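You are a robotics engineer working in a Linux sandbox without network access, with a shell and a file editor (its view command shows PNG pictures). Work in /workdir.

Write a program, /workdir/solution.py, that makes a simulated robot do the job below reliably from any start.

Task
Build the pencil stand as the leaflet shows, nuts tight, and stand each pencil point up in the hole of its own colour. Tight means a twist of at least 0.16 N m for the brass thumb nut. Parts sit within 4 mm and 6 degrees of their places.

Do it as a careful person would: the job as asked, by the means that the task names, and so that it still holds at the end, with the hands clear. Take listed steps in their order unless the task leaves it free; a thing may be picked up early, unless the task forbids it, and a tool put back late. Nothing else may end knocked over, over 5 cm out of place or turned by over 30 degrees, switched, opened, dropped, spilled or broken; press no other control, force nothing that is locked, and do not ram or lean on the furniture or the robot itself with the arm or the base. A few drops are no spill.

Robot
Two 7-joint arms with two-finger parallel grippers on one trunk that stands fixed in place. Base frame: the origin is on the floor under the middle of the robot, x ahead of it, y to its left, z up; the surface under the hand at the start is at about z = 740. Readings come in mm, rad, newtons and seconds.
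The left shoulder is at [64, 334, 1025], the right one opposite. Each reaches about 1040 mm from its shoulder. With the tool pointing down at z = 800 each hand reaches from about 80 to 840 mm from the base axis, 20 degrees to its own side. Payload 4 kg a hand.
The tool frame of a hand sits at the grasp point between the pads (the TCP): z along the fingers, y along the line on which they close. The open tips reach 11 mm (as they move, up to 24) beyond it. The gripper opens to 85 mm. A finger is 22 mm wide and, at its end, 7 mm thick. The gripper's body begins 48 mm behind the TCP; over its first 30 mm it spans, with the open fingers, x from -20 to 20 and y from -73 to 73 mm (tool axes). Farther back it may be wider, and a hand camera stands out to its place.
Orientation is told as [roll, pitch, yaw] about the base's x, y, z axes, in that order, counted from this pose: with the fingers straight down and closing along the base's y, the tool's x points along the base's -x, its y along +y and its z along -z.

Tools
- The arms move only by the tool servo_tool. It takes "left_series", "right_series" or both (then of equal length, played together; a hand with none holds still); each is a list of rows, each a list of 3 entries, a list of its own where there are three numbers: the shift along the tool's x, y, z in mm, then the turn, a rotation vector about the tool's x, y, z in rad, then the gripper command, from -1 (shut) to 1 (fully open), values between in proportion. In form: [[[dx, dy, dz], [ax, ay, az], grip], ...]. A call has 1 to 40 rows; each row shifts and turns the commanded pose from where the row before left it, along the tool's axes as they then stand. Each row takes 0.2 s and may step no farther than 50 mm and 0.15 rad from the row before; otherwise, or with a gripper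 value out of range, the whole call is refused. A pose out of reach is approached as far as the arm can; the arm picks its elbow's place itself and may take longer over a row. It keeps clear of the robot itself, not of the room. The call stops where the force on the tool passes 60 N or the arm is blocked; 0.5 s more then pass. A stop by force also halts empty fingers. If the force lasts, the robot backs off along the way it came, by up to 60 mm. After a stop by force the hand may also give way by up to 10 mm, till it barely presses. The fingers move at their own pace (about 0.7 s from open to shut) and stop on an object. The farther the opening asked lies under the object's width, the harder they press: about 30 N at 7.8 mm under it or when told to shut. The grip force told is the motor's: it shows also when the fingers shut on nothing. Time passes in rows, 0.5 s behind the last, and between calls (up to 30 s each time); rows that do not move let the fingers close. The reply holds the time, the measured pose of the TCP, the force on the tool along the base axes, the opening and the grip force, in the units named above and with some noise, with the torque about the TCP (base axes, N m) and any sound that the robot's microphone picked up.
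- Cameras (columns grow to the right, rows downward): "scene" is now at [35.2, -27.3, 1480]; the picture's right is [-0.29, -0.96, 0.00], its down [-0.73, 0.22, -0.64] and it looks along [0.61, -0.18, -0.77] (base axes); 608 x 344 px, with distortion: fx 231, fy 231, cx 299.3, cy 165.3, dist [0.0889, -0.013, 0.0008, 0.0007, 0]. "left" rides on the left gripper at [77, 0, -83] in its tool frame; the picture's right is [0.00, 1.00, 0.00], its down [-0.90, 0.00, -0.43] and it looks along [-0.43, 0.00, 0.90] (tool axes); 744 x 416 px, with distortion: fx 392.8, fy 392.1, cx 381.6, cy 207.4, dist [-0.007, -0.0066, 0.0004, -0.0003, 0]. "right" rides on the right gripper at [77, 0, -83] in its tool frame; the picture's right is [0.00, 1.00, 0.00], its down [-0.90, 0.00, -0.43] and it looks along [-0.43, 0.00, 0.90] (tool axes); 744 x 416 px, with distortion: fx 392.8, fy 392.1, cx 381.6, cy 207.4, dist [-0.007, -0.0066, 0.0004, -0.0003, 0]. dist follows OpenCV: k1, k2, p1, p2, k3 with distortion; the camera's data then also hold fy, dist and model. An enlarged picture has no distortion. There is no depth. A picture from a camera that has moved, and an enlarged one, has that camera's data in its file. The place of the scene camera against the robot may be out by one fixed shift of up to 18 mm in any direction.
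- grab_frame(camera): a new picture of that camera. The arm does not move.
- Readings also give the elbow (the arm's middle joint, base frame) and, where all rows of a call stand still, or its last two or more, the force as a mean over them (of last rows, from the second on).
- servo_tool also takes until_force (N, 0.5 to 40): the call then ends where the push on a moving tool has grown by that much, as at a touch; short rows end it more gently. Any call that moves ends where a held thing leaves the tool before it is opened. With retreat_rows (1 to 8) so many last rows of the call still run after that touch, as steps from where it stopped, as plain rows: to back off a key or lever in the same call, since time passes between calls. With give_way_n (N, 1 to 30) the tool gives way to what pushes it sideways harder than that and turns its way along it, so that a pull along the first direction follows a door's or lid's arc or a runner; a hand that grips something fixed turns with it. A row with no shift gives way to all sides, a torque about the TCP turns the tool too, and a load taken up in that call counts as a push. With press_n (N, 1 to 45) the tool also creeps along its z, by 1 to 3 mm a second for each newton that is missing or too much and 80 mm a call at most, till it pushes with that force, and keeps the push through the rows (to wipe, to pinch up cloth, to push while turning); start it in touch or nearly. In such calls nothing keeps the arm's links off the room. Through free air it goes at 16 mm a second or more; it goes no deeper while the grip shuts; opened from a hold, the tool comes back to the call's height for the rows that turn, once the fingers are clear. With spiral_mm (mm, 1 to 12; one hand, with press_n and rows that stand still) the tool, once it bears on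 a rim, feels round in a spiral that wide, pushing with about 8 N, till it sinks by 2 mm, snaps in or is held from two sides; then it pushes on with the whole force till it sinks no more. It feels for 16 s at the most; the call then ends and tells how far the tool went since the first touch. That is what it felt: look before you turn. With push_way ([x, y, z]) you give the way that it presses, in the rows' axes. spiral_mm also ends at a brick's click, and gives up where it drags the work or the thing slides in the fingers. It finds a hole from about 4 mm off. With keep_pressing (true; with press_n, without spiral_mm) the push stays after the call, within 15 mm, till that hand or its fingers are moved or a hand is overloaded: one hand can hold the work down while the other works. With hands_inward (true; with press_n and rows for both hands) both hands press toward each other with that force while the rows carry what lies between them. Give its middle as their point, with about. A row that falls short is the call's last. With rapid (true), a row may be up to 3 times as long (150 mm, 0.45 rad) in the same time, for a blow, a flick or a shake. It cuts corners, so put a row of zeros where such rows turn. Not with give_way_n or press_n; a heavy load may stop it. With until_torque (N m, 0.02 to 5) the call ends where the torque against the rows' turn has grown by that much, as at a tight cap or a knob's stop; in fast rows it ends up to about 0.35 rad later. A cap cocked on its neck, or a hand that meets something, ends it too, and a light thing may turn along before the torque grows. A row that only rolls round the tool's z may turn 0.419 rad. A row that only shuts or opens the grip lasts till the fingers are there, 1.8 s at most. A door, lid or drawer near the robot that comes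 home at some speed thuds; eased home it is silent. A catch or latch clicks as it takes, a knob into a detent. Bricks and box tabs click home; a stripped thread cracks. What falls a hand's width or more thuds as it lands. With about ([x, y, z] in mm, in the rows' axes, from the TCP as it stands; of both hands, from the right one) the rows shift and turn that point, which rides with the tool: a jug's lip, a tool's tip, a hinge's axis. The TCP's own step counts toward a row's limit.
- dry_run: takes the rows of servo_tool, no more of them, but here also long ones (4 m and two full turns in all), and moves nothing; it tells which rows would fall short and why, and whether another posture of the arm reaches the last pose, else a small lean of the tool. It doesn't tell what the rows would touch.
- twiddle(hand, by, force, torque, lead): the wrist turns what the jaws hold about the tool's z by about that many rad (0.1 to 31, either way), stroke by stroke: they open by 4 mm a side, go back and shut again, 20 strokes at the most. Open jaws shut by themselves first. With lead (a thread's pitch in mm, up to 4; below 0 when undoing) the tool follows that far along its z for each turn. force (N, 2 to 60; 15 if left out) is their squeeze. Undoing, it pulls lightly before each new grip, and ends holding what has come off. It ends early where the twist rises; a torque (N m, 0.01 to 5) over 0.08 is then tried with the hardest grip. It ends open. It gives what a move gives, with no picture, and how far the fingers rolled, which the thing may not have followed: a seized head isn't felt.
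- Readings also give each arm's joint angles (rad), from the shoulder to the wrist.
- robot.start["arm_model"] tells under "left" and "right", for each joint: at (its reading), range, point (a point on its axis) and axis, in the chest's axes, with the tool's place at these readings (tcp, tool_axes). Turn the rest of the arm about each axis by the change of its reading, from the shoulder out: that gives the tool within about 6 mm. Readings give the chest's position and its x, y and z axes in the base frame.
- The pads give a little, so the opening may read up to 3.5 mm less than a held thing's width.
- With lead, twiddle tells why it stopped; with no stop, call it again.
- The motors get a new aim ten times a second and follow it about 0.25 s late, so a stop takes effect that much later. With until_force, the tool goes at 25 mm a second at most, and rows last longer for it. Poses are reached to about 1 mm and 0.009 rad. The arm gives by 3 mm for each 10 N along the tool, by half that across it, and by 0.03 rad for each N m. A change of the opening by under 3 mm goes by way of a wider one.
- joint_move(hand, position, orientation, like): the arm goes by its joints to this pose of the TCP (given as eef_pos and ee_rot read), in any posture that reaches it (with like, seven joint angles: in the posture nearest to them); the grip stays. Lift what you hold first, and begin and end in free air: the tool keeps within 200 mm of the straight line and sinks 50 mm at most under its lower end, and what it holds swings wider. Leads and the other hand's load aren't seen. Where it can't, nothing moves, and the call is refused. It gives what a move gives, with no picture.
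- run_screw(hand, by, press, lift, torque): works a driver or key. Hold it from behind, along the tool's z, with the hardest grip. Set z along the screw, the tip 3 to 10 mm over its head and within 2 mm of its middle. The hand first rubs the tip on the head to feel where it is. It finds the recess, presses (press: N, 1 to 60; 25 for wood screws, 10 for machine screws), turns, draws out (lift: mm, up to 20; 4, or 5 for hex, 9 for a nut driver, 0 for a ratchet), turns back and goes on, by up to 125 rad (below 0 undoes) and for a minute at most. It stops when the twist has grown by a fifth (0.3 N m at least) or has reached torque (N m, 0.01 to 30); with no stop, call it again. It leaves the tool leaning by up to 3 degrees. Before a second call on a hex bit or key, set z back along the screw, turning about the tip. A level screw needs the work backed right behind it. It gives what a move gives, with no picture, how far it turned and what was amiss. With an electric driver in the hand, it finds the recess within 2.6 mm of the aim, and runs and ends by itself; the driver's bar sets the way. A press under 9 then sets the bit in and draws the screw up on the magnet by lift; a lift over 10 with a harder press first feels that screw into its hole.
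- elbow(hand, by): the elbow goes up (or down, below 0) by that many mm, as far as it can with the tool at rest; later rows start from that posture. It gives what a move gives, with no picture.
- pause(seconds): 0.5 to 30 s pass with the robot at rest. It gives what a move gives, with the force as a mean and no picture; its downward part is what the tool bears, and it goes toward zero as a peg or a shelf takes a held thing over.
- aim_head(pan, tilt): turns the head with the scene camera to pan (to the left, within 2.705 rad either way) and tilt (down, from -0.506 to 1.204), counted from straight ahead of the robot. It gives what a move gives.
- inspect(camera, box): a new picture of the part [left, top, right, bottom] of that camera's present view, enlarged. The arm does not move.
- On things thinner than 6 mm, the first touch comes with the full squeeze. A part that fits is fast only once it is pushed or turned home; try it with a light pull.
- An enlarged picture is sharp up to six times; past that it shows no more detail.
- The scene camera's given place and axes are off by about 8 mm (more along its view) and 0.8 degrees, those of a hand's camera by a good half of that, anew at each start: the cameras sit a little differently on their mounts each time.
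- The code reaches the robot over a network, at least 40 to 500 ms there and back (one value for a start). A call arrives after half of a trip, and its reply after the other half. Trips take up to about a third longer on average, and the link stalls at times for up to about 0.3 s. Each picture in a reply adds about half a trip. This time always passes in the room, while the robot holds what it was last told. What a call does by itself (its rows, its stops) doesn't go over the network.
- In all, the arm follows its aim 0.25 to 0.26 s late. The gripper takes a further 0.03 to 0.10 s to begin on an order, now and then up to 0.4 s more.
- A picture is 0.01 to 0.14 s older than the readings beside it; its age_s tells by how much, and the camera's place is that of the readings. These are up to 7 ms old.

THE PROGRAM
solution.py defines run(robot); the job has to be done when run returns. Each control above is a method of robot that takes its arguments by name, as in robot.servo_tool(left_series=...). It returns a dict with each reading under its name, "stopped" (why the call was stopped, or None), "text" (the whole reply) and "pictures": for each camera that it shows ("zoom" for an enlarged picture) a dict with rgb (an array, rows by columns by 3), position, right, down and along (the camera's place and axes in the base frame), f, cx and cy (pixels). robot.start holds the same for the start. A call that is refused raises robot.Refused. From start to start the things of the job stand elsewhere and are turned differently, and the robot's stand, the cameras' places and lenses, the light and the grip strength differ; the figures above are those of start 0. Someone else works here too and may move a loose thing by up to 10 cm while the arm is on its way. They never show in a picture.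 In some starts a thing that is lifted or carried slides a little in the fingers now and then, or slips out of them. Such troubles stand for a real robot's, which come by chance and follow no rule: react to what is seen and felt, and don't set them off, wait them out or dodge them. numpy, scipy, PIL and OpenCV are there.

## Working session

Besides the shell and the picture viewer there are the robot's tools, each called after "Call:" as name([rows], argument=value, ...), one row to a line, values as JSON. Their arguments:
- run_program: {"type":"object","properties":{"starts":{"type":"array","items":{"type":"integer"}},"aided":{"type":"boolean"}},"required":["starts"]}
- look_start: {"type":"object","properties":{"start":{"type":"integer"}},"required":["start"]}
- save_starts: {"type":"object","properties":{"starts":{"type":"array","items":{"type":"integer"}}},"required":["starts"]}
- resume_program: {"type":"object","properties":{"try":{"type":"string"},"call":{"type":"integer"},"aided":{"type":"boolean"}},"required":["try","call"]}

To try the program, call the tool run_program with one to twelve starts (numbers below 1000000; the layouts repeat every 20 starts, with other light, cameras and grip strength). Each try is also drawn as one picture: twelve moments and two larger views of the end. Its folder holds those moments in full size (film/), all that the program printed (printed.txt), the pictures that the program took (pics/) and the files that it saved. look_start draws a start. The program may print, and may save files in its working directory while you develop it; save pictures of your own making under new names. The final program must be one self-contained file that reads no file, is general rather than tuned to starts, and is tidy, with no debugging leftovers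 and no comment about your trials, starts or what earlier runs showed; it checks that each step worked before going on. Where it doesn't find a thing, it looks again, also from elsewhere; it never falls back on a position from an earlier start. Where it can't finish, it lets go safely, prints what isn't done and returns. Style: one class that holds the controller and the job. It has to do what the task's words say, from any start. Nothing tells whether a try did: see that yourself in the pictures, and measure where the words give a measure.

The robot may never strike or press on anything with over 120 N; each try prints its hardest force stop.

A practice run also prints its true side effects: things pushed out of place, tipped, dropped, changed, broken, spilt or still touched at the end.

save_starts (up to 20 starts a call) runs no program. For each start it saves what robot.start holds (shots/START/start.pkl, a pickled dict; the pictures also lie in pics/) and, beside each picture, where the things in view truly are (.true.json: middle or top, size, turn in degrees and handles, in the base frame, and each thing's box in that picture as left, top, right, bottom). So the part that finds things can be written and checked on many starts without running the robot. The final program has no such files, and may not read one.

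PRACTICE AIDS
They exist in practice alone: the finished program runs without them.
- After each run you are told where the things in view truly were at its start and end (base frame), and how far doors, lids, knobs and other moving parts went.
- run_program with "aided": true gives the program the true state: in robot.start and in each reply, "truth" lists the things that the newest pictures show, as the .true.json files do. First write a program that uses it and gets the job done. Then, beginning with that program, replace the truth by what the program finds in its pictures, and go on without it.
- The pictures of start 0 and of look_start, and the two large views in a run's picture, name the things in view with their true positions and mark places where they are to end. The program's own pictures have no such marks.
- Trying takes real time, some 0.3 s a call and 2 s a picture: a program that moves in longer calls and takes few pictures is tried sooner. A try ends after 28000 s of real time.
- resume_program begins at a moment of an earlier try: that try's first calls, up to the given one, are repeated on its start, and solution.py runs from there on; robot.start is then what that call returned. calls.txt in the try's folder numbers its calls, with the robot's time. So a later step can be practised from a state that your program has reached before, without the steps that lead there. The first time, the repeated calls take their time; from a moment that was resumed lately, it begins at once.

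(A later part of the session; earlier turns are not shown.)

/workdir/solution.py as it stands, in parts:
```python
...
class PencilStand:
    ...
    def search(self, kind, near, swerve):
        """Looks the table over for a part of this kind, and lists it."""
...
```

View /workdir/tmp/ends0.png

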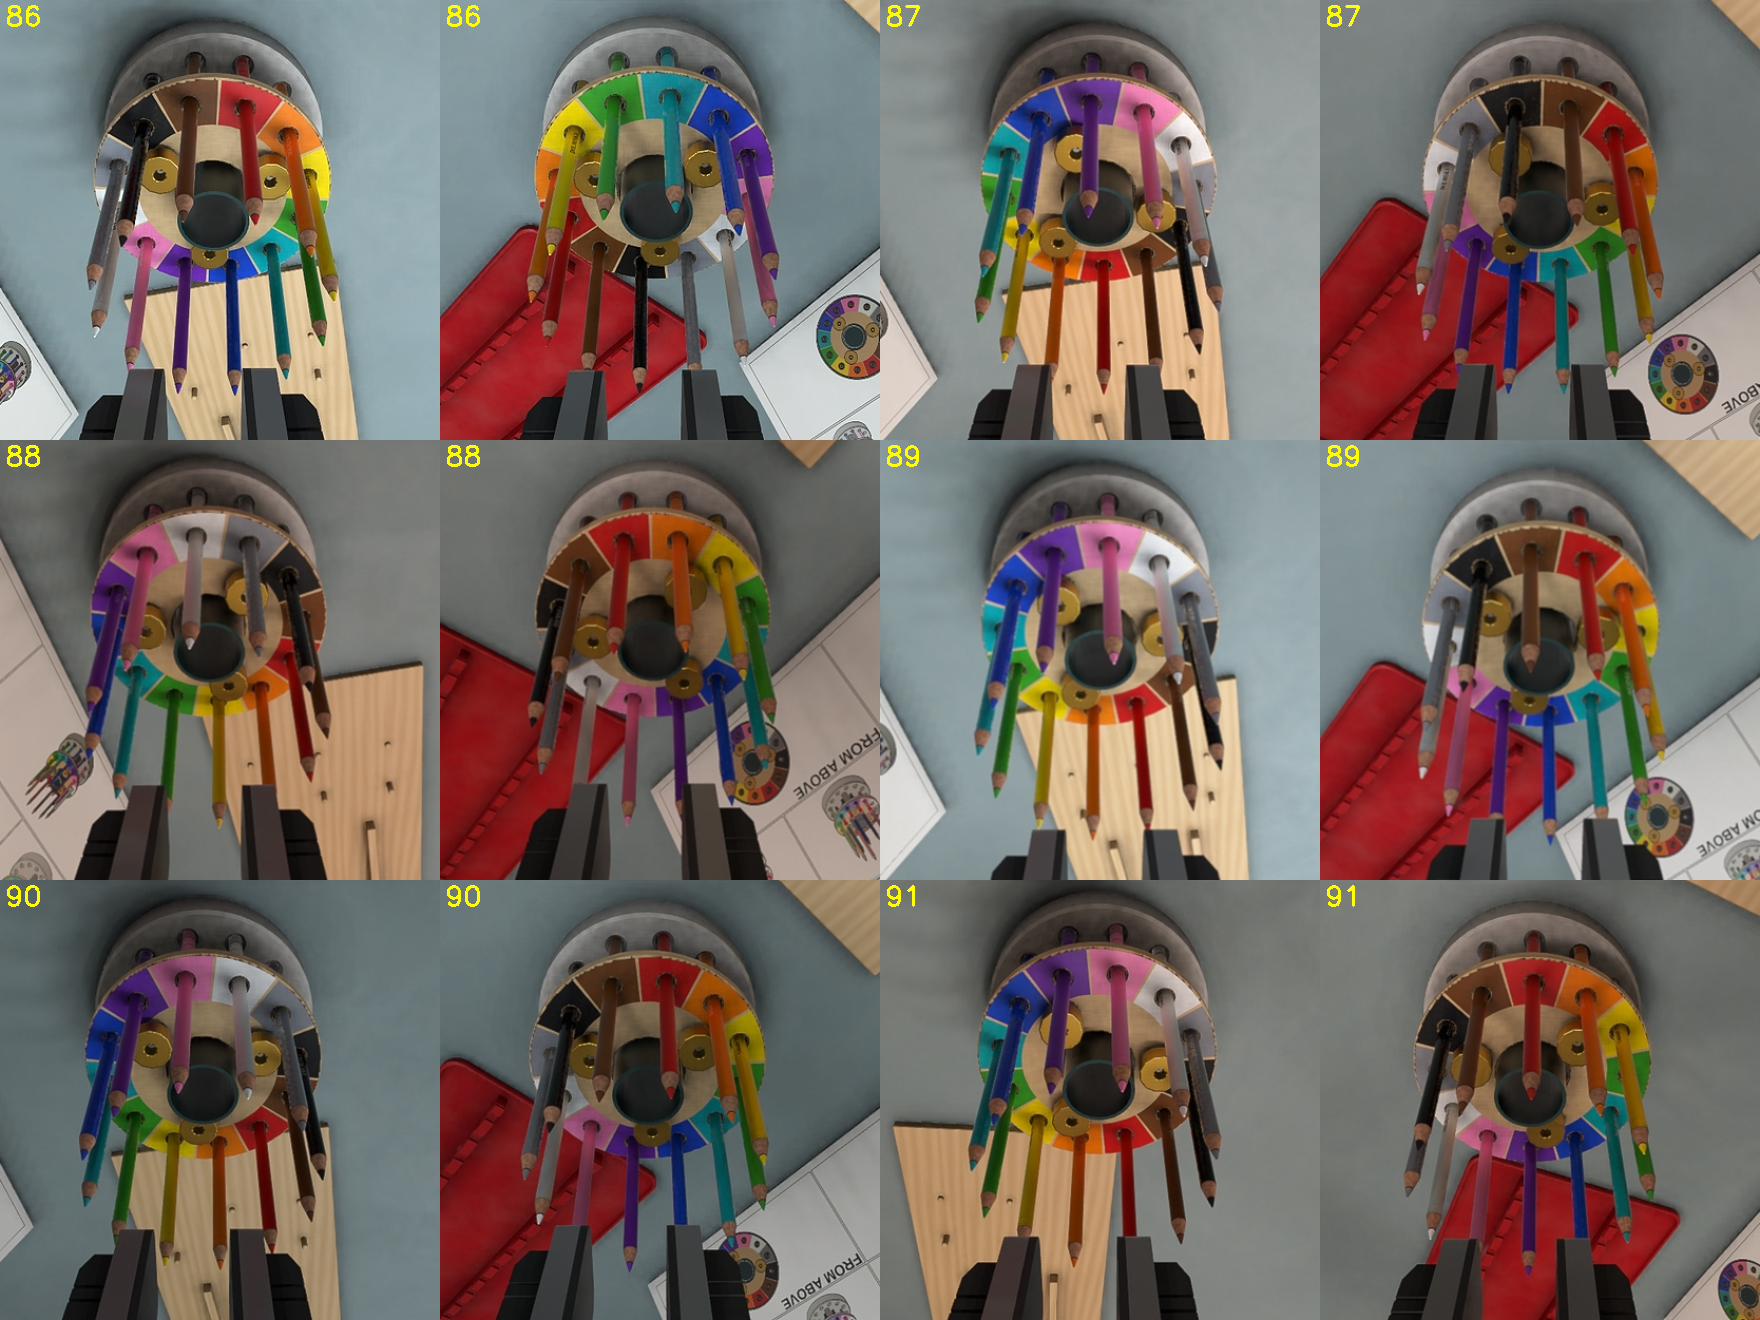

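View /workdir/tmp/ends1.png

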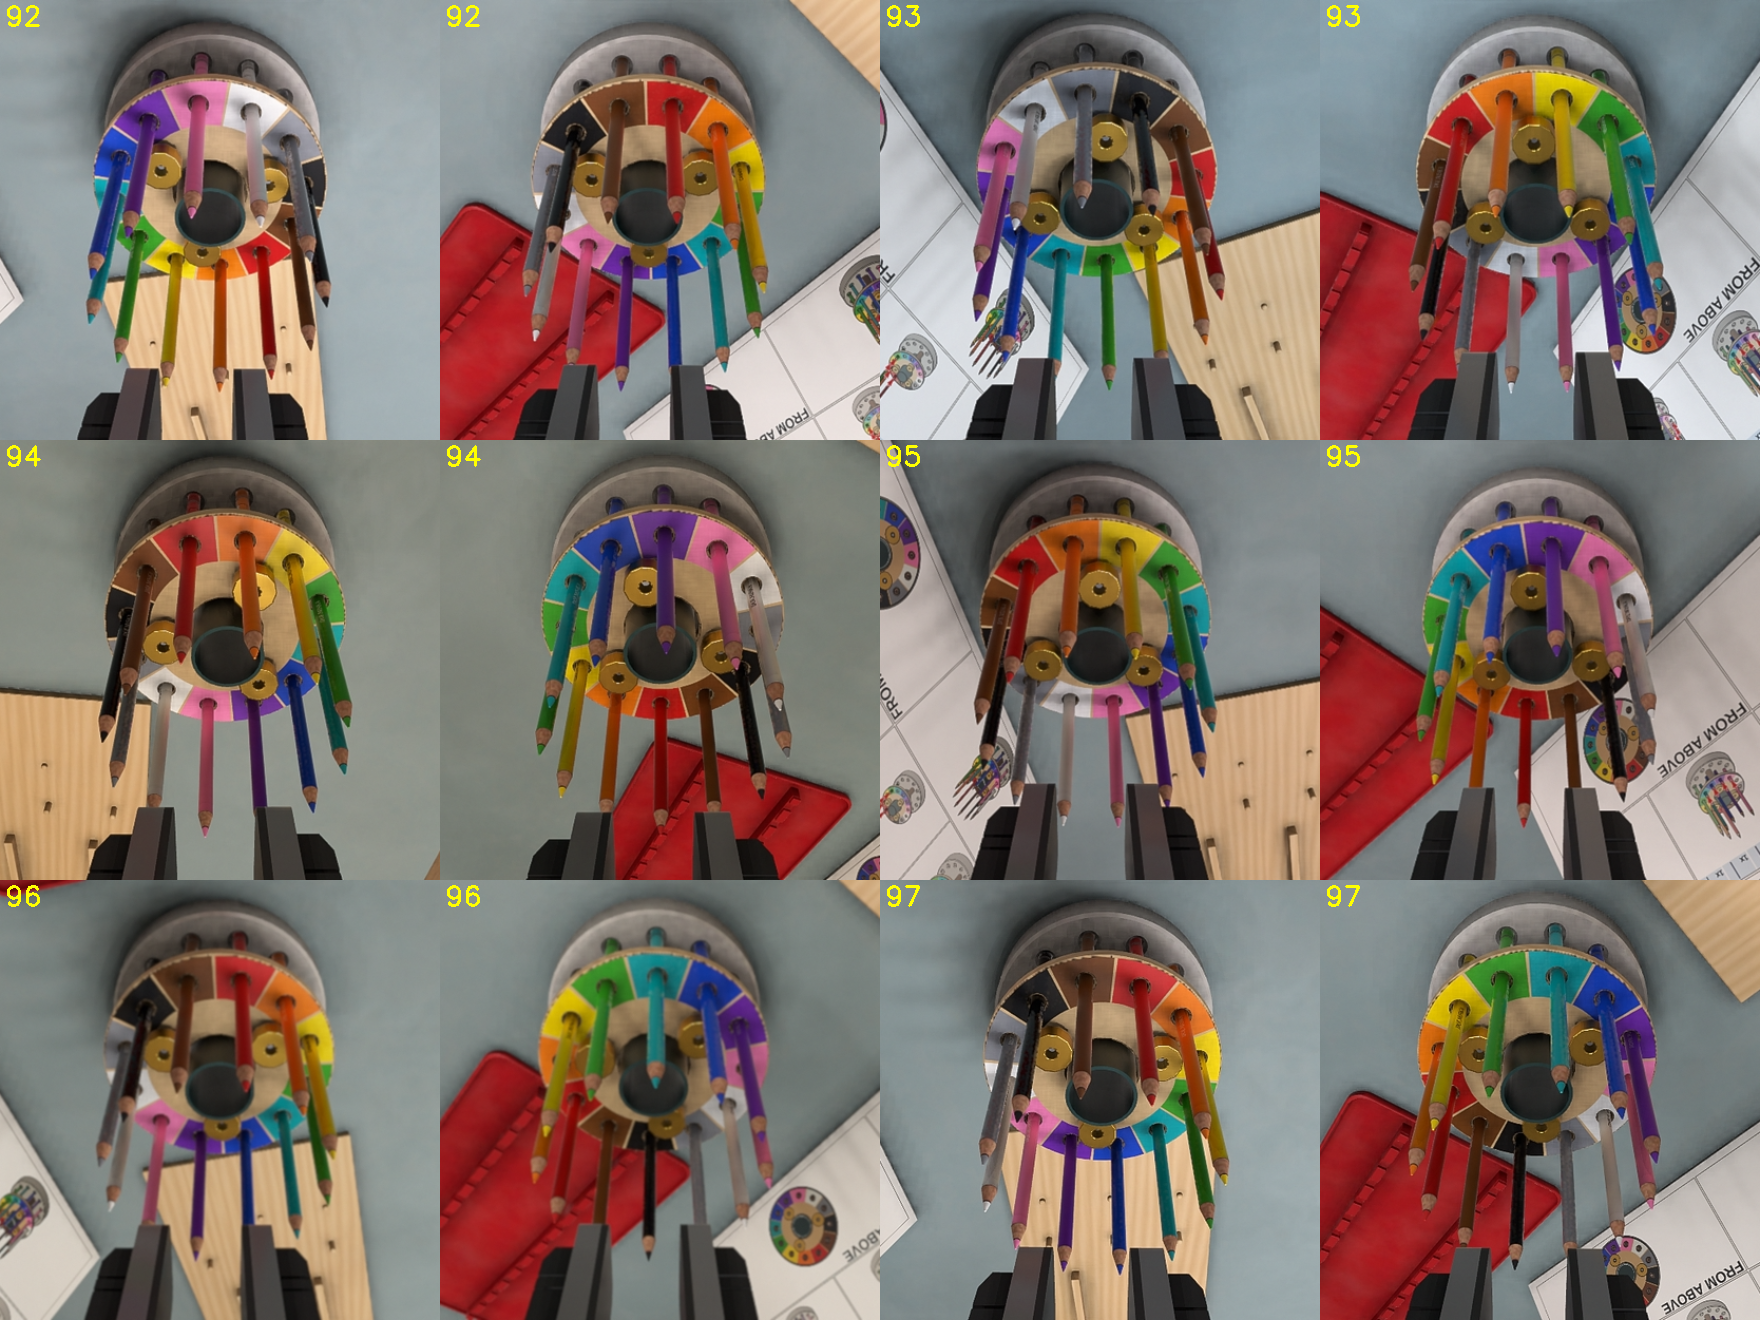

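View /workdir/runs/032_start94/film.png

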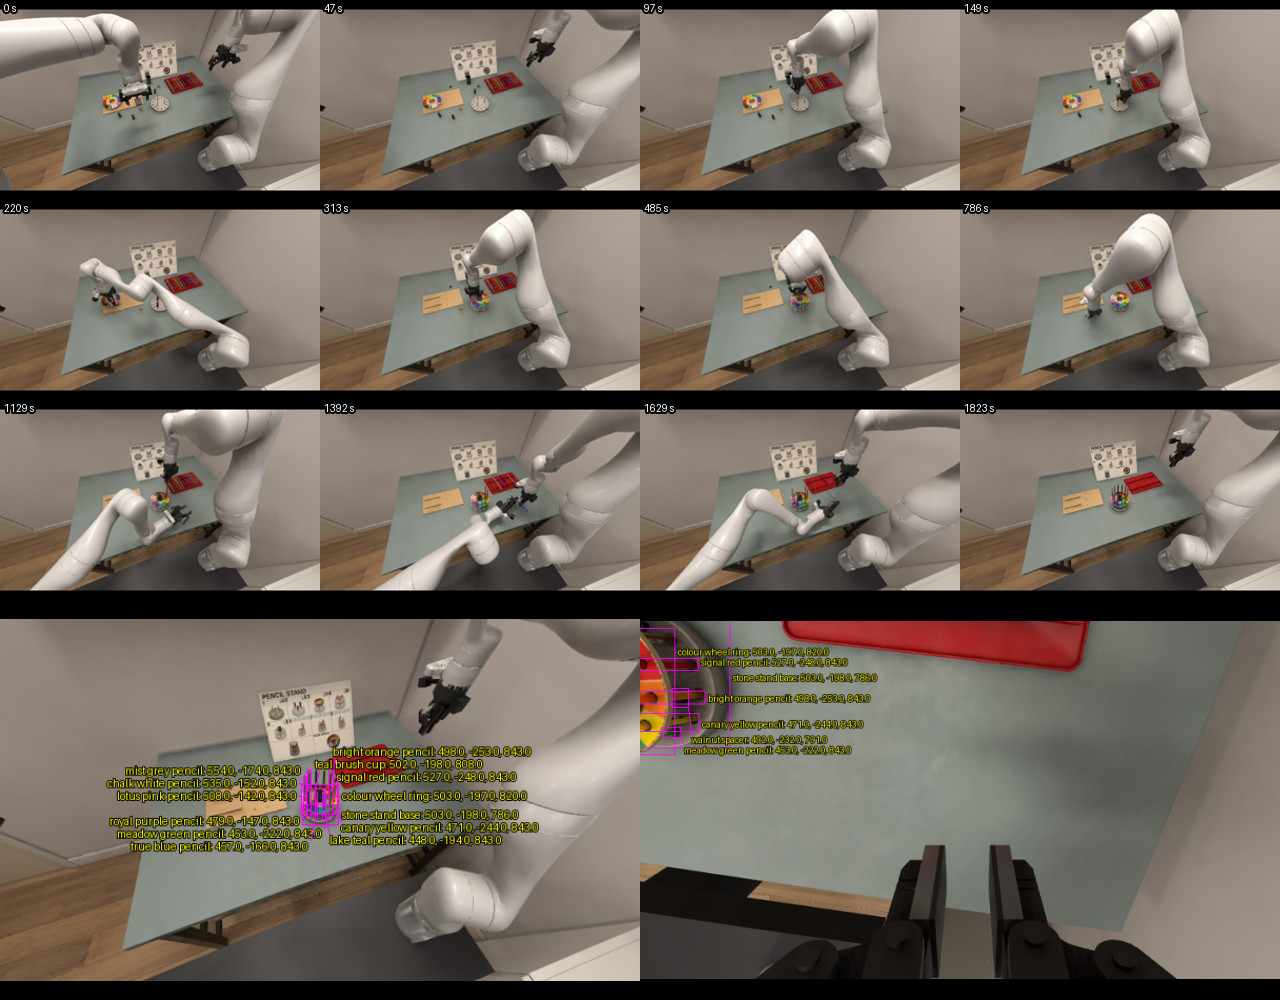

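```bash
cd /workdir; cmp solution.py runs/032_start97/solution.py && echo same; grep -nE "#" solution.py | cut -c1-140; grep -nE "print\(|^class |^import|^from" solution.py; python3 - <<'EOF'
import ast,re
src=open('solution.py').read(); t=ast.parse(src)
names=[n.name for n in ast.walk(t) if isinstance(n,ast.FunctionDef)]
consts=[x.id for n in t.body if isinstance(n,ast.Assign) for tg in n.targets for x in ast.walk(tg) if isinstance(x,ast.Name)]
print([n for n in names+consts if len(re.findall(r'\b'+n+r'\b',src))<2])
print([ (i+1,l) for i,l in enumerate(src.split('\n')) if re.search(r'\b(trial|start \d|earlier|debug|TODO)\b',l) and ('"""' in l or '#' in l)])
EOF
for s in 86 87 88 89 90 91 92 93 94 95 96 97; do echo $s $(cat runs/032_start$s/printed.txt); done
```

```text
same
25:# The robot: its links, two postures of an arm, and in the tool's frame a hand's camera and its line of sight.
34:# The room: the table's height, how far the wrists may go to either side, and the middle of the area that is searched.
38:# The kit. WIDTH is what the fingers span when they hold a part.
46:# Colours as they show once the table has TABLE_COLOUR: the ring's fields, clockwise, and the pencils.
56:# The job: the leaflet's steps, the nuts' twist (N m), and how a step, a look (degrees) or an aim is tried again.
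66:# Geometry
158:# Pictures. A view is one picture with its camera's place and the camera's shared corrections.
307:# The base and the ring. A wheel's pose is x, y, z of its top and the angle of its first (red) hole.
391:# Every part is a cylinder: its kind, its middle (at), and an axis toward the end that belongs on top.
696:# Pencils. The axis of a pencil runs toward its point.
858:# The shape of a hand, and room for it.
956:    # Moving
1132:    # Looking
1341:    # Handling parts
1597:            self.feel("right", 4 * UP, 3, 0.8)  # This first lift only takes the press off.
1639:    # Handling pencils. The right hand picks one up, the left turns it upright, and the right takes it by its point.
1816:    # The whole job
7:import math
8:from contextlib import suppress
9:from itertools import product
10:from operator import itemgetter
11:from types import SimpleNamespace as Item
13:import cv2
14:import numpy as np
15:from scipy import ndimage
16:from scipy.optimize import least_squares, linear_sum_assignment
17:from scipy.spatial import cKDTree
18:from scipy.spatial.transform import Rotation
935:class PencilStand:
1863:                print(f"Trouble with {name_of(kind, k)}: {trouble}.")
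1873:                    print(f"The {pencil.colour} pencil does not show in its hole.")
1881:            print("Not done: " + ", ".join(name_of(*step) for step in undone) + ".")
1889:                print(f"Trouble at the end: {trouble}.")
['__init__']
[]
86
87
88 Trouble with nut 1: the nut slipped out of the right hand.
89 Trouble with nut 2: the nut has moved.
90 Trouble with nut 1: the nut did not take its thread.
91 Trouble with the teal pencil: the pencil has moved.
92 Trouble with nut 3: the nut has moved. Trouble with the yellow pencil: the yellow pencil is not to be seen.
93 Trouble with nut 1: the fingers did not close on the nut.
94 Trouble with ring 1: the ring slipped out of the right hand.
95 Trouble with spacer 1: the spacer has moved.
96 Trouble with nut 2: the nut has moved. Trouble with the teal pencil: a finger touched something beside the pencil.
97 Trouble with nut 1: the nut slipped out of the right hand. Trouble with nut 3: the nut slipped out of the right hand.
```

Call:
run_program(starts=[98,99,100,101,102,103,104,105,121,130])

```text
start 98: the program ran to its end; ended at 1868 s after 762 calls; force stops 0; side effects: none; picture: runs/033_start98/film.png
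truly, at the start (base frame, mm): stone stand base middle [577.0, -209.0, 786.0], turned -94.0 degrees; walnut spacer middle [641.0, -87.0, 765.0], turned -6.0 degrees; walnut spacer middle [412.0, 22.0, 765.0], turned -92.0 degrees; walnut spacer middle [696.0, -81.0, 765.0], turned 92.0 degrees; colour wheel ring middle [585.0, 199.0, 764.0], turned -17.0 degrees; teal brush cup middle [611.0, 68.0, 790.0], turned 139.0 degrees; signal red pencil middle [612.0, -510.0, 760.0], turned -173.0 degrees; bright orange pencil middle [600.0, -386.0, 760.0], turned -173.0 degrees; canary yellow pencil middle [625.0, -584.0, 760.0], turned 7.0 degrees; meadow green pencil middle [604.0, -435.0, 760.0], turned -173.0 degrees; lake teal pencil middle [595.0, -336.0, 760.0], turned -173.0 degrees; true blue pencil middle [619.0, -534.0, 760.0], turned 7.0 degrees; royal purple pencil middle [607.0, -460.0, 760.0], turned -173.0 degrees; lotus pink pencil middle [626.0, -609.0, 760.0], turned -173.0 degrees; chalk white pencil middle [605.0, -410.0, 760.0], turned -173.0 degrees; mist grey pencil middle [618.0, -560.0, 760.0], turned -173.0 degrees
truly, at the end (base frame, mm): stone stand base middle [578.0, -209.0, 786.0], turned -94.0 degrees; walnut spacer middle [588.0, -175.0, 791.0], turned 11.0 degrees; walnut spacer middle [543.0, -216.0, 791.0], turned -112.0 degrees; walnut spacer middle [601.0, -236.0, 791.0], turned 79.0 degrees; colour wheel ring middle [578.0, -208.0, 820.0], turned 147.0 degrees; teal brush cup middle [577.0, -209.0, 808.0], turned 109.0 degrees; signal red pencil middle [547.0, -255.0, 843.0], turned 84.0 degrees; bright orange pencil middle [528.0, -234.0, 843.0], turned 83.0 degrees; canary yellow pencil middle [522.0, -205.0, 843.0], turned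 60.0 degrees; meadow green pencil middle [530.0, -178.0, 843.0], turned -159.0 degrees; lake teal pencil middle [553.0, -158.0, 843.0], turned -179.0 degrees; true blue pencil middle [581.0, -153.0, 843.0], turned -64.0 degrees; royal purple pencil middle [609.0, -161.0, 843.0], turned 122.0 degrees; lotus pink pencil middle [628.0, -183.0, 843.0], turned 66.0 degrees; chalk white pencil middle [634.0, -212.0, 843.0], turned -141.0 degrees; mist grey pencil middle [625.0, -239.0, 843.0], turned 170.0 degrees
Trouble with nut 2: the nut has moved.

start 99: the program ran to its end; ended at 2259 s after 884 calls; force stops 0; side effects: none; picture: runs/033_start99/film.png
truly, at the start (base frame, mm): stone stand base middle [564.0, -239.0, 786.0], turned -85.0 degrees; walnut spacer middle [536.0, 13.0, 773.0], turned 117.0 degrees; walnut spacer middle [538.0, -83.0, 773.0], turned -28.0 degrees; walnut spacer middle [401.0, -34.0, 765.0], turned -83.0 degrees; colour wheel ring middle [620.0, 134.0, 764.0], turned -14.0 degrees; teal brush cup middle [584.0, -19.0, 790.0], turned -174.0 degrees; signal red pencil middle [621.0, -574.0, 760.0], turned -168.0 degrees; bright orange pencil middle [596.0, -451.0, 760.0], turned -168.0 degrees; canary yellow pencil middle [640.0, -647.0, 760.0], turned 12.0 degrees; meadow green pencil middle [605.0, -501.0, 760.0], turned -168.0 degrees; lake teal pencil middle [586.0, -403.0, 760.0], turned -168.0 degrees; true blue pencil middle [630.0, -598.0, 760.0], turned 12.0 degrees; royal purple pencil middle [610.0, -525.0, 760.0], turned -168.0 degrees; lotus pink pencil middle [644.0, -671.0, 760.0], turned -168.0 degrees; chalk white pencil middle [604.0, -475.0, 760.0], turned -168.0 degrees; mist grey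 pencil middle [631.0, -623.0, 760.0], turned -168.0 degrees
truly, at the end (base frame, mm): stone stand base middle [564.0, -238.0, 786.0], turned -86.0 degrees; walnut spacer middle [530.0, -249.0, 791.0], turned 120.0 degrees; walnut spacer middle [591.0, -262.0, 791.0], turned -42.0 degrees; colour wheel ring middle [565.0, -238.0, 820.0], turned 34.0 degrees; teal brush cup middle [565.0, -237.0, 808.0], turned 168.0 degrees; signal red pencil middle [533.0, -191.0, 844.0], turned -171.0 degrees; bright orange pencil middle [560.0, -182.0, 843.0], turned 151.0 degrees; canary yellow pencil middle [589.0, -187.0, 843.0], turned -45.0 degrees; meadow green pencil middle [611.0, -207.0, 843.0], turned 97.0 degrees; lake teal pencil middle [620.0, -234.0, 843.0], turned -141.0 degrees; true blue pencil middle [615.0, -262.0, 843.0], turned 36.0 degrees; royal purple pencil middle [596.0, -284.0, 843.0], turned -172.0 degrees; lotus pink pencil middle [568.0, -293.0, 843.0], turned 177.0 degrees; chalk white pencil middle [540.0, -288.0, 843.0], turned 98.0 degrees; mist grey pencil middle [518.0, -269.0, 843.0], turned 85.0 degrees; coal black pencil middle [508.0, -242.0, 843.0], turned 57.0 degrees
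Trouble with nut 3: the nut did not take its thread.
Trouble with nut 3: the nut did not take its thread.

start 100: the program ran to its end; ended at 1767 s after 756 calls; force stops 0; side effects: none; picture: runs/033_start100/film.png
truly, at the start (base frame, mm): stone stand base middle [612.0, -210.0, 786.0], turned -90.0 degrees; walnut spacer middle [656.0, 45.0, 773.0], turned 45.0 degrees; walnut spacer middle [766.0, -33.0, 765.0], turned -27.0 degrees; walnut spacer middle [650.0, -94.0, 765.0], turned -180.0 degrees; colour wheel ring middle [630.0, 168.0, 764.0], turned -15.0 degrees; teal brush cup middle [796.0, 99.0, 782.0], turned 91.0 degrees; signal red pencil middle [682.0, -507.0, 760.0], turned 175.0 degrees; bright orange pencil middle [694.0, -383.0, 760.0], turned 175.0 degrees; canary yellow pencil middle [679.0, -582.0, 760.0], turned -5.0 degrees; meadow green pencil middle [688.0, -432.0, 760.0], turned 175.0 degrees; lake teal pencil middle [699.0, -333.0, 760.0], turned 175.0 degrees; true blue pencil middle [684.0, -532.0, 760.0], turned -5.0 degrees; royal purple pencil middle [686.0, -457.0, 760.0], turned 175.0 degrees; lotus pink pencil middle [675.0, -607.0, 760.0], turned 175.0 degrees; chalk white pencil middle [694.0, -408.0, 760.0], turned 175.0 degrees; mist grey pencil middle [677.0, -557.0, 760.0], turned 175.0 degrees
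truly, at the end (base frame, mm): stone stand base middle [612.0, -212.0, 786.0], turned -92.0 degrees; walnut spacer middle [623.0, -178.0, 791.0], turned 40.0 degrees; walnut spacer middle [578.0, -219.0, 791.0], turned -37.0 degrees; walnut spacer middle [636.0, -238.0, 791.0], turned 167.0 degrees; colour wheel ring middle [612.0, -212.0, 820.0], turned 147.0 degrees; teal brush cup middle [612.0, -213.0, 808.0], turned 71.0 degrees; signal red pencil middle [583.0, -259.0, 843.0], turned 73.0 degrees; bright orange pencil middle [562.0, -238.0, 843.0], turned 95.0 degrees; canary yellow pencil middle [556.0, -210.0, 843.0], turned 57.0 degrees; meadow green pencil middle [565.0, -182.0, 843.0], turned 176.0 degrees; lake teal pencil middle [586.0, -162.0, 843.0], turned 171.0 degrees; true blue pencil middle [615.0, -156.0, 844.0], turned -153.0 degrees; royal purple pencil middle [642.0, -164.0, 844.0], turned 176.0 degrees; lotus pink pencil middle [662.0, -186.0, 843.0], turned 90.0 degrees; chalk white pencil middle [669.0, -214.0, 843.0], turned 61.0 degrees; mist grey pencil middle [659.0, -242.0, 843.0], turned -159.0 degrees
Trouble with nut 1: the nut has moved.

start 101: the program ran to its end; ended at 1828 s after 755 calls; force stops 0; side effects: none; picture: runs/033_start101/film.png
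truly, at the start (base frame, mm): stone stand base middle [649.0, -204.0, 786.0], turned 175.0 degrees; walnut spacer middle [471.0, -41.0, 748.0], turned -80.0 degrees; walnut spacer middle [549.0, 1.0, 773.0], turned -136.0 degrees; walnut spacer middle [580.0, -68.0, 773.0], turned -17.0 degrees; colour wheel ring middle [589.0, 162.0, 764.0], turned -15.0 degrees; teal brush cup middle [433.0, 80.0, 782.0], turned -147.0 degrees; signal red pencil middle [600.0, -524.0, 760.0], turned 178.0 degrees; bright orange pencil middle [606.0, -400.0, 760.0], turned 178.0 degrees; canary yellow pencil middle [601.0, -600.0, 760.0], turned -2.0 degrees; meadow green pencil middle [602.0, -450.0, 760.0], turned 178.0 degrees; lake teal pencil middle [607.0, -350.0, 760.0], turned 178.0 degrees; true blue pencil middle [603.0, -550.0, 760.0], turned -2.0 degrees; royal purple pencil middle [601.0, -475.0, 760.0], turned 178.0 degrees; lotus pink pencil middle [598.0, -624.0, 760.0], turned 178.0 degrees; chalk white pencil middle [607.0, -425.0, 760.0], turned 178.0 degrees; mist grey pencil middle [598.0, -574.0, 760.0], turned 178.0 degrees
truly, at the end (base frame, mm): stone stand base middle [649.0, -204.0, 786.0], turned 176.0 degrees; walnut spacer middle [642.0, -170.0, 791.0], turned 152.0 degrees; walnut spacer middle [622.0, -228.0, 791.0], turned -149.0 degrees; walnut spacer middle [682.0, -217.0, 791.0], turned -40.0 degrees; colour wheel ring middle [648.0, -204.0, 820.0], turned 56.0 degrees; teal brush cup middle [648.0, -204.0, 808.0], turned 171.0 degrees; signal red pencil middle [602.0, -173.0, 843.0], turned -175.0 degrees; bright orange pencil middle [624.0, -154.0, 843.0], turned 144.0 degrees; canary yellow pencil middle [653.0, -149.0, 844.0],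 turned -33.0 degrees; meadow green pencil middle [680.0, -159.0, 843.0], turned 112.0 degrees; lake teal pencil middle [699.0, -180.0, 844.0], turned -35.0 degrees; true blue pencil middle [704.0, -208.0, 843.0], turned 28.0 degrees; royal purple pencil middle [695.0, -235.0, 843.0], turned -141.0 degrees; lotus pink pencil middle [673.0, -255.0, 844.0], turned 8.0 degrees; chalk white pencil middle [645.0, -260.0, 843.0], turned 93.0 degrees; mist grey pencil middle [617.0, -252.0, 843.0], turned 104.0 degrees
Trouble with nut 1: the nut slipped out of the right hand.
Trouble with nut 2: the nut is not where it was.

start 102: the program ran to its end; ended at 1869 s after 676 calls; force stops 0; side effects: none; picture: runs/033_start102/film.png
truly, at the start (base frame, mm): stone stand base middle [579.0, -179.0, 786.0], turned -87.0 degrees; walnut spacer middle [470.0, 153.0, 765.0], turned -121.0 degrees; walnut spacer middle [750.0, -9.0, 765.0], turned 2.0 degrees; walnut spacer middle [707.0, -120.0, 765.0], turned -72.0 degrees; colour wheel ring middle [588.0, 160.0, 764.0], turned -15.0 degrees; teal brush cup middle [713.0, 53.0, 782.0], turned 94.0 degrees; signal red pencil middle [606.0, -495.0, 760.0], turned -178.0 degrees; bright orange pencil middle [603.0, -371.0, 760.0], turned -178.0 degrees; canary yellow pencil middle [613.0, -570.0, 760.0], turned 2.0 degrees; meadow green pencil middle [603.0, -421.0, 760.0], turned -178.0 degrees; lake teal pencil middle [600.0, -321.0, 760.0], turned -178.0 degrees; true blue pencil middle [611.0, -520.0, 760.0], turned 2.0 degrees; royal purple pencil middle [604.0, -446.0, 760.0], turned -178.0 degrees; lotus pink pencil middle [612.0, -595.0, 760.0], turned -178.0 degrees; chalk white pencil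 middle [606.0, -395.0, 760.0], turned -178.0 degrees; mist grey pencil middle [608.0, -545.0, 760.0], turned -178.0 degrees
truly, at the end (base frame, mm): stone stand base middle [578.0, -180.0, 786.0], turned -88.0 degrees; walnut spacer middle [586.0, -145.0, 791.0], turned -154.0 degrees; walnut spacer middle [545.0, -190.0, 791.0], turned -50.0 degrees; walnut spacer middle [604.0, -204.0, 791.0], turned -85.0 degrees; colour wheel ring middle [578.0, -179.0, 820.0], turned 32.0 degrees; teal brush cup middle [578.0, -178.0, 808.0], turned 83.0 degrees; signal red pencil middle [549.0, -132.0, 843.0], turned 120.0 degrees; bright orange pencil middle [576.0, -123.0, 843.0], turned 142.0 degrees; canary yellow pencil middle [605.0, -130.0, 843.0], turned -55.0 degrees; meadow green pencil middle [625.0, -150.0, 843.0], turned 93.0 degrees; lake teal pencil middle [633.0, -178.0, 843.0], turned -126.0 degrees; true blue pencil middle [627.0, -206.0, 844.0], turned -87.0 degrees; royal purple pencil middle [607.0, -227.0, 843.0], turned 176.0 degrees; lotus pink pencil middle [579.0, -236.0, 843.0], turned 155.0 degrees; chalk white pencil middle [552.0, -229.0, 843.0], turned -53.0 degrees; mist grey pencil middle [531.0, -209.0, 843.0], turned 101.0 degrees

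start 103: the program ran to its end; ended at 1625 s after 651 calls; force stops 0; side effects: none; picture: runs/033_start103/film.png
truly, at the start (base frame, mm): stone stand base middle [507.0, -204.0, 786.0], turned -177.0 degrees; walnut spacer middle [715.0, 102.0, 765.0], turned -39.0 degrees; walnut spacer middle [717.0, -19.0, 765.0], turned 72.0 degrees; walnut spacer middle [552.0, 34.0, 773.0], turned 19.0 degrees; colour wheel ring middle [589.0, 154.0, 764.0], turned -19.0 degrees; teal brush cup middle [636.0, -140.0, 782.0], turned -97.0 degrees; signal red pencil middle [596.0, -495.0, 760.0], turned 179.0 degrees; bright orange pencil middle [600.0, -370.0, 760.0], turned 179.0 degrees; canary yellow pencil middle [599.0, -570.0, 760.0], turned -1.0 degrees; meadow green pencil middle [597.0, -420.0, 760.0], turned 179.0 degrees; lake teal pencil middle [600.0, -320.0, 760.0], turned 179.0 degrees; true blue pencil middle [599.0, -520.0, 760.0], turned -1.0 degrees; royal purple pencil middle [597.0, -445.0, 760.0], turned 179.0 degrees; lotus pink pencil middle [596.0, -595.0, 760.0], turned 179.0 degrees; chalk white pencil middle [601.0, -395.0, 760.0], turned 179.0 degrees; mist grey pencil middle [595.0, -545.0, 760.0], turned 179.0 degrees
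truly, at the end (base frame, mm): stone stand base middle [506.0, -204.0, 786.0], turned -177.0 degrees; walnut spacer middle [494.0, -171.0, 791.0], turned -47.0 degrees; walnut spacer middle [483.0, -230.0, 791.0], turned 52.0 degrees; walnut spacer middle [540.0, -211.0, 791.0], turned -3.0 degrees; colour wheel ring middle [506.0, -204.0, 820.0], turned 64.0 degrees; teal brush cup middle [505.0, -204.0, 808.0], turned -97.0 degrees; signal red pencil middle [455.0, -179.0, 843.0], turned -179.0 degrees; bright orange pencil middle [474.0, -157.0, 843.0], turned -174.0 degrees; canary yellow pencil middle [502.0, -148.0, 843.0], turned -27.0 degrees; meadow green pencil middle [531.0, -153.0, 843.0], turned 106.0 degrees; lake teal pencil middle [553.0, -173.0, 843.0], turned 95.0 degrees; true blue pencil middle [562.0, -200.0, 843.0], turned -49.0 degrees; royal purple pencil middle [556.0, -228.0, 844.0], turned -136.0 degrees; lotus pink pencil middle [537.0, -250.0, 844.0], turned -127.0 degrees; chalk white pencil middle [510.0, -260.0, 843.0], turned 145.0 degrees; mist grey pencil middle [481.0, -254.0, 843.0], turned 121.0 degrees
Trouble with ring 1: the ring slipped out of the right hand.

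start 104: the program ran to its end; ended at 1602 s after 656 calls; force stops 0; side effects: none; picture: runs/033_start104/film.png
truly, at the start (base frame, mm): stone stand base middle [563.0, -197.0, 786.0], turned -83.0 degrees; walnut spacer middle [675.0, -59.0, 773.0], turned 15.0 degrees; walnut spacer middle [705.0, -132.0, 765.0], turned -97.0 degrees; walnut spacer middle [716.0, 134.0, 765.0], turned -48.0 degrees; colour wheel ring middle [588.0, 160.0, 764.0], turned -15.0 degrees; teal brush cup middle [730.0, 22.0, 760.0], turned 87.0 degrees; signal red pencil middle [589.0, -529.0, 760.0], turned 175.0 degrees; bright orange pencil middle [602.0, -405.0, 760.0], turned 175.0 degrees; canary yellow pencil middle [587.0, -604.0, 760.0], turned -5.0 degrees; meadow green pencil middle [596.0, -454.0, 760.0], turned 175.0 degrees; lake teal pencil middle [606.0, -355.0, 760.0], turned 175.0 degrees; true blue pencil middle [591.0, -554.0, 760.0], turned -5.0 degrees; royal purple pencil middle [593.0, -479.0, 760.0], turned 175.0 degrees; lotus pink pencil middle [583.0, -629.0, 760.0], turned 175.0 degrees; chalk white pencil middle [602.0, -430.0, 760.0], turned 175.0 degrees; mist grey pencil middle [585.0, -579.0, 760.0], turned 175.0 degrees
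truly, at the end (base frame, mm): stone stand base middle [564.0, -197.0, 786.0], turned -83.0 degrees; walnut spacer middle [531.0, -210.0, 791.0], turned -11.0 degrees; walnut spacer middle [592.0, -220.0, 791.0], turned -103.0 degrees; walnut spacer middle [569.0, -163.0, 791.0], turned -66.0 degrees; colour wheel ring middle [564.0, -197.0, 820.0], turned 37.0 degrees; teal brush cup middle [564.0, -198.0, 808.0], turned -31.0 degrees; signal red pencil middle [531.0, -153.0, 843.0], turned -169.0 degrees; bright orange pencil middle [557.0, -142.0, 843.0], turned 151.0 degrees; canary yellow pencil middle [587.0, -146.0, 843.0], turned -27.0 degrees; meadow green pencil middle [608.0, -164.0, 843.0], turned 68.0 degrees; lake teal pencil middle [619.0, -191.0, 843.0], turned -114.0 degrees; true blue pencil middle [615.0, -220.0, 844.0], turned -142.0 degrees; royal purple pencil middle [598.0, -242.0, 843.0], turned 167.0 degrees; lotus pink pencil middle [570.0, -253.0, 843.0], turned 138.0 degrees; chalk white pencil middle [541.0, -249.0, 843.0], turned 119.0 degrees; mist grey pencil middle [519.0, -231.0, 843.0], turned 103.0 degrees

start 105: the program ran to its end; ended at 1534 s after 623 calls; force stops 0; side effects: none; picture: runs/033_start105/film.png
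truly, at the start (base frame, mm): stone stand base middle [616.0, -190.0, 786.0], turned -82.0 degrees; walnut spacer middle [475.0, -90.0, 765.0], turned -94.0 degrees; walnut spacer middle [412.0, 108.0, 765.0], turned -49.0 degrees; walnut spacer middle [618.0, -53.0, 773.0], turned 107.0 degrees; colour wheel ring middle [596.0, 160.0, 764.0], turned -15.0 degrees; teal brush cup middle [488.0, -202.0, 782.0], turned 53.0 degrees; signal red pencil middle [603.0, -522.0, 760.0], turned 166.0 degrees; bright orange pencil middle [636.0, -402.0, 760.0], turned 166.0 degrees; canary yellow pencil middle [588.0, -596.0, 760.0], turned -14.0 degrees; meadow green pencil middle [621.0, -450.0, 760.0], turned 166.0 degrees; lake teal pencil middle [648.0, -353.0, 760.0], turned 166.0 degrees; true blue pencil middle [600.0, -548.0, 760.0], turned -14.0 degrees; royal purple pencil middle [615.0, -474.0, 760.0], turned 166.0 degrees; lotus pink pencil middle [580.0, -620.0, 760.0], turned 166.0 degrees; chalk white pencil middle [631.0, -426.0, 760.0], turned 166.0 degrees; mist grey pencil middle [590.0, -571.0, 760.0], turned 166.0 degrees
truly, at the end (base frame, mm): stone stand base middle [616.0, -191.0, 786.0], turned -82.0 degrees; walnut spacer middle [583.0, -205.0, 791.0], turned -113.0 degrees; walnut spacer middle [644.0, -212.0, 791.0], turned 75.0 degrees; colour wheel ring middle [615.0, -191.0, 820.0], turned 38.0 degrees; teal brush cup middle [615.0, -190.0, 808.0], turned 40.0 degrees; signal red pencil middle [581.0, -146.0, 843.0], turned 177.0 degrees; bright orange pencil middle [608.0, -135.0, 843.0], turned 104.0 degrees; canary yellow pencil middle [637.0, -139.0, 843.0], turned -77.0 degrees; meadow green pencil middle [660.0, -156.0, 843.0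], turned 71.0 degrees; lake teal pencil middle [671.0, -183.0, 843.0], turned -115.0 degrees; true blue pencil middle [667.0, -212.0, 843.0], turned 32.0 degrees; royal purple pencil middle [650.0, -235.0, 843.0], turned 158.0 degrees; lotus pink pencil middle [624.0, -246.0, 843.0], turned 143.0 degrees; chalk white pencil middle [595.0, -243.0, 843.0], turned 11.0 degrees; mist grey pencil middle [572.0, -226.0, 843.0], turned 85.0 degrees; coal black pencil middle [560.0, -199.0, 843.0], turned 62.0 degrees

start 121: the program ran to its end; ended at 1949 s after 683 calls; force stops 0; side effects: none; picture: runs/033_start121/film.png
truly, at the start (base frame, mm): stone stand base middle [649.0, -204.0, 786.0], turned 175.0 degrees; walnut spacer middle [471.0, -41.0, 748.0], turned -80.0 degrees; walnut spacer middle [549.0, 1.0, 773.0], turned -136.0 degrees; walnut spacer middle [580.0, -68.0, 773.0], turned -17.0 degrees; colour wheel ring middle [589.0, 162.0, 764.0], turned -15.0 degrees; teal brush cup middle [433.0, 80.0, 782.0], turned -147.0 degrees; signal red pencil middle [600.0, -524.0, 760.0], turned 178.0 degrees; bright orange pencil middle [606.0, -400.0, 760.0], turned 178.0 degrees; canary yellow pencil middle [601.0, -600.0, 760.0], turned -2.0 degrees; meadow green pencil middle [602.0, -450.0, 760.0], turned 178.0 degrees; lake teal pencil middle [607.0, -350.0, 760.0], turned 178.0 degrees; true blue pencil middle [603.0, -550.0, 760.0], turned -2.0 degrees; royal purple pencil middle [601.0, -475.0, 760.0], turned 178.0 degrees; lotus pink pencil middle [598.0, -624.0, 760.0], turned 178.0 degrees; chalk white pencil middle [607.0, -425.0, 760.0], turned 178.0 degrees; mist grey pencil middle [598.0, -574.0, 760.0], turned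 178.0 degrees
truly, at the end (base frame, mm): stone stand base middle [649.0, -204.0, 786.0], turned 175.0 degrees; walnut spacer middle [643.0, -168.0, 791.0], turned 153.0 degrees; walnut spacer middle [622.0, -227.0, 791.0], turned -147.0 degrees; walnut spacer middle [682.0, -217.0, 791.0], turned -36.0 degrees; colour wheel ring middle [650.0, -204.0, 820.0], turned 55.0 degrees; teal brush cup middle [650.0, -203.0, 808.0], turned 174.0 degrees; signal red pencil middle [604.0, -172.0, 843.0], turned -177.0 degrees; bright orange pencil middle [625.0, -153.0, 843.0], turned 150.0 degrees; canary yellow pencil middle [654.0, -148.0, 844.0], turned 147.0 degrees; meadow green pencil middle [682.0, -157.0, 843.0], turned 85.0 degrees; lake teal pencil middle [700.0, -180.0, 843.0], turned -3.0 degrees; true blue pencil middle [705.0, -209.0, 843.0], turned 22.0 degrees; royal purple pencil middle [695.0, -236.0, 843.0], turned 178.0 degrees; lotus pink pencil middle [673.0, -255.0, 843.0], turned 160.0 degrees; chalk white pencil middle [644.0, -260.0, 844.0], turned -164.0 degrees; mist grey pencil middle [617.0, -250.0, 843.0], turned 131.0 degrees
Trouble with spacer 3: the spacer has moved.

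start 130: the program ran to its end; ended at 1742 s after 731 calls; force stops 0; side effects: none; picture: runs/033_start130/film.png
truly, at the start (base frame, mm): stone stand base middle [578.0, -190.0, 786.0], turned -90.0 degrees; walnut spacer middle [723.0, 60.0, 765.0], turned -55.0 degrees; walnut spacer middle [432.0, -239.0, 765.0], turned 147.0 degrees; walnut spacer middle [635.0, 4.0, 773.0], turned -42.0 degrees; colour wheel ring middle [588.0, 160.0, 764.0], turned -15.0 degrees; teal brush cup middle [695.0, -229.0, 782.0], turned 130.0 degrees; signal red pencil middle [593.0, -504.0, 760.0], turned -179.0 degrees; bright orange pencil middle [592.0, -379.0, 760.0], turned -179.0 degrees; canary yellow pencil middle [598.0, -579.0, 760.0], turned 1.0 degrees; meadow green pencil middle [591.0, -429.0, 760.0], turned -179.0 degrees; lake teal pencil middle [591.0, -329.0, 760.0], turned -179.0 degrees; true blue pencil middle [597.0, -529.0, 760.0], turned 1.0 degrees; royal purple pencil middle [591.0, -454.0, 760.0], turned -179.0 degrees; lotus pink pencil middle [597.0, -604.0, 760.0], turned -179.0 degrees; chalk white pencil middle [594.0, -404.0, 760.0], turned -179.0 degrees; mist grey pencil middle [594.0, -554.0, 760.0], turned -179.0 degrees
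truly, at the end (base frame, mm): stone stand base middle [578.0, -190.0, 786.0], turned -90.0 degrees; walnut spacer middle [587.0, -156.0, 791.0], turned -49.0 degrees; walnut spacer middle [544.0, -198.0, 791.0], turned -46.0 degrees; colour wheel ring middle [578.0, -189.0, 820.0], turned 30.0 degrees; teal brush cup middle [578.0, -187.0, 808.0], turned 137.0 degrees; signal red pencil middle [550.0, -141.0, 844.0], turned -122.0 degrees; bright orange pencil middle [578.0, -133.0, 843.0], turned 170.0 degrees; canary yellow pencil middle [606.0, -140.0, 843.0], turned -54.0 degrees; meadow green pencil middle [627.0, -161.0, 843.0], turned -49.0 degrees; lake teal pencil middle [634.0, -188.0, 843.0], turned -135.0 degrees; true blue pencil middle [627.0, -217.0, 843.0], turned 34.0 degrees; royal purple pencil middle [607.0, -237.0, 843.0], turned 159.0 degrees; lotus pink pencil middle [579.0, -245.0, 843.0], turned 117.0 degrees; chalk white pencil middle [551.0, -238.0, 844.0], turned -47.0 degrees; mist grey pencil middle [530.0, -217.0, 843.0], turned 76.0 degrees; coal black pencil middle [522.0, -190.0, 843.0], turned -45.0 degrees
Trouble with nut 1: the nut did not take its thread.
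```

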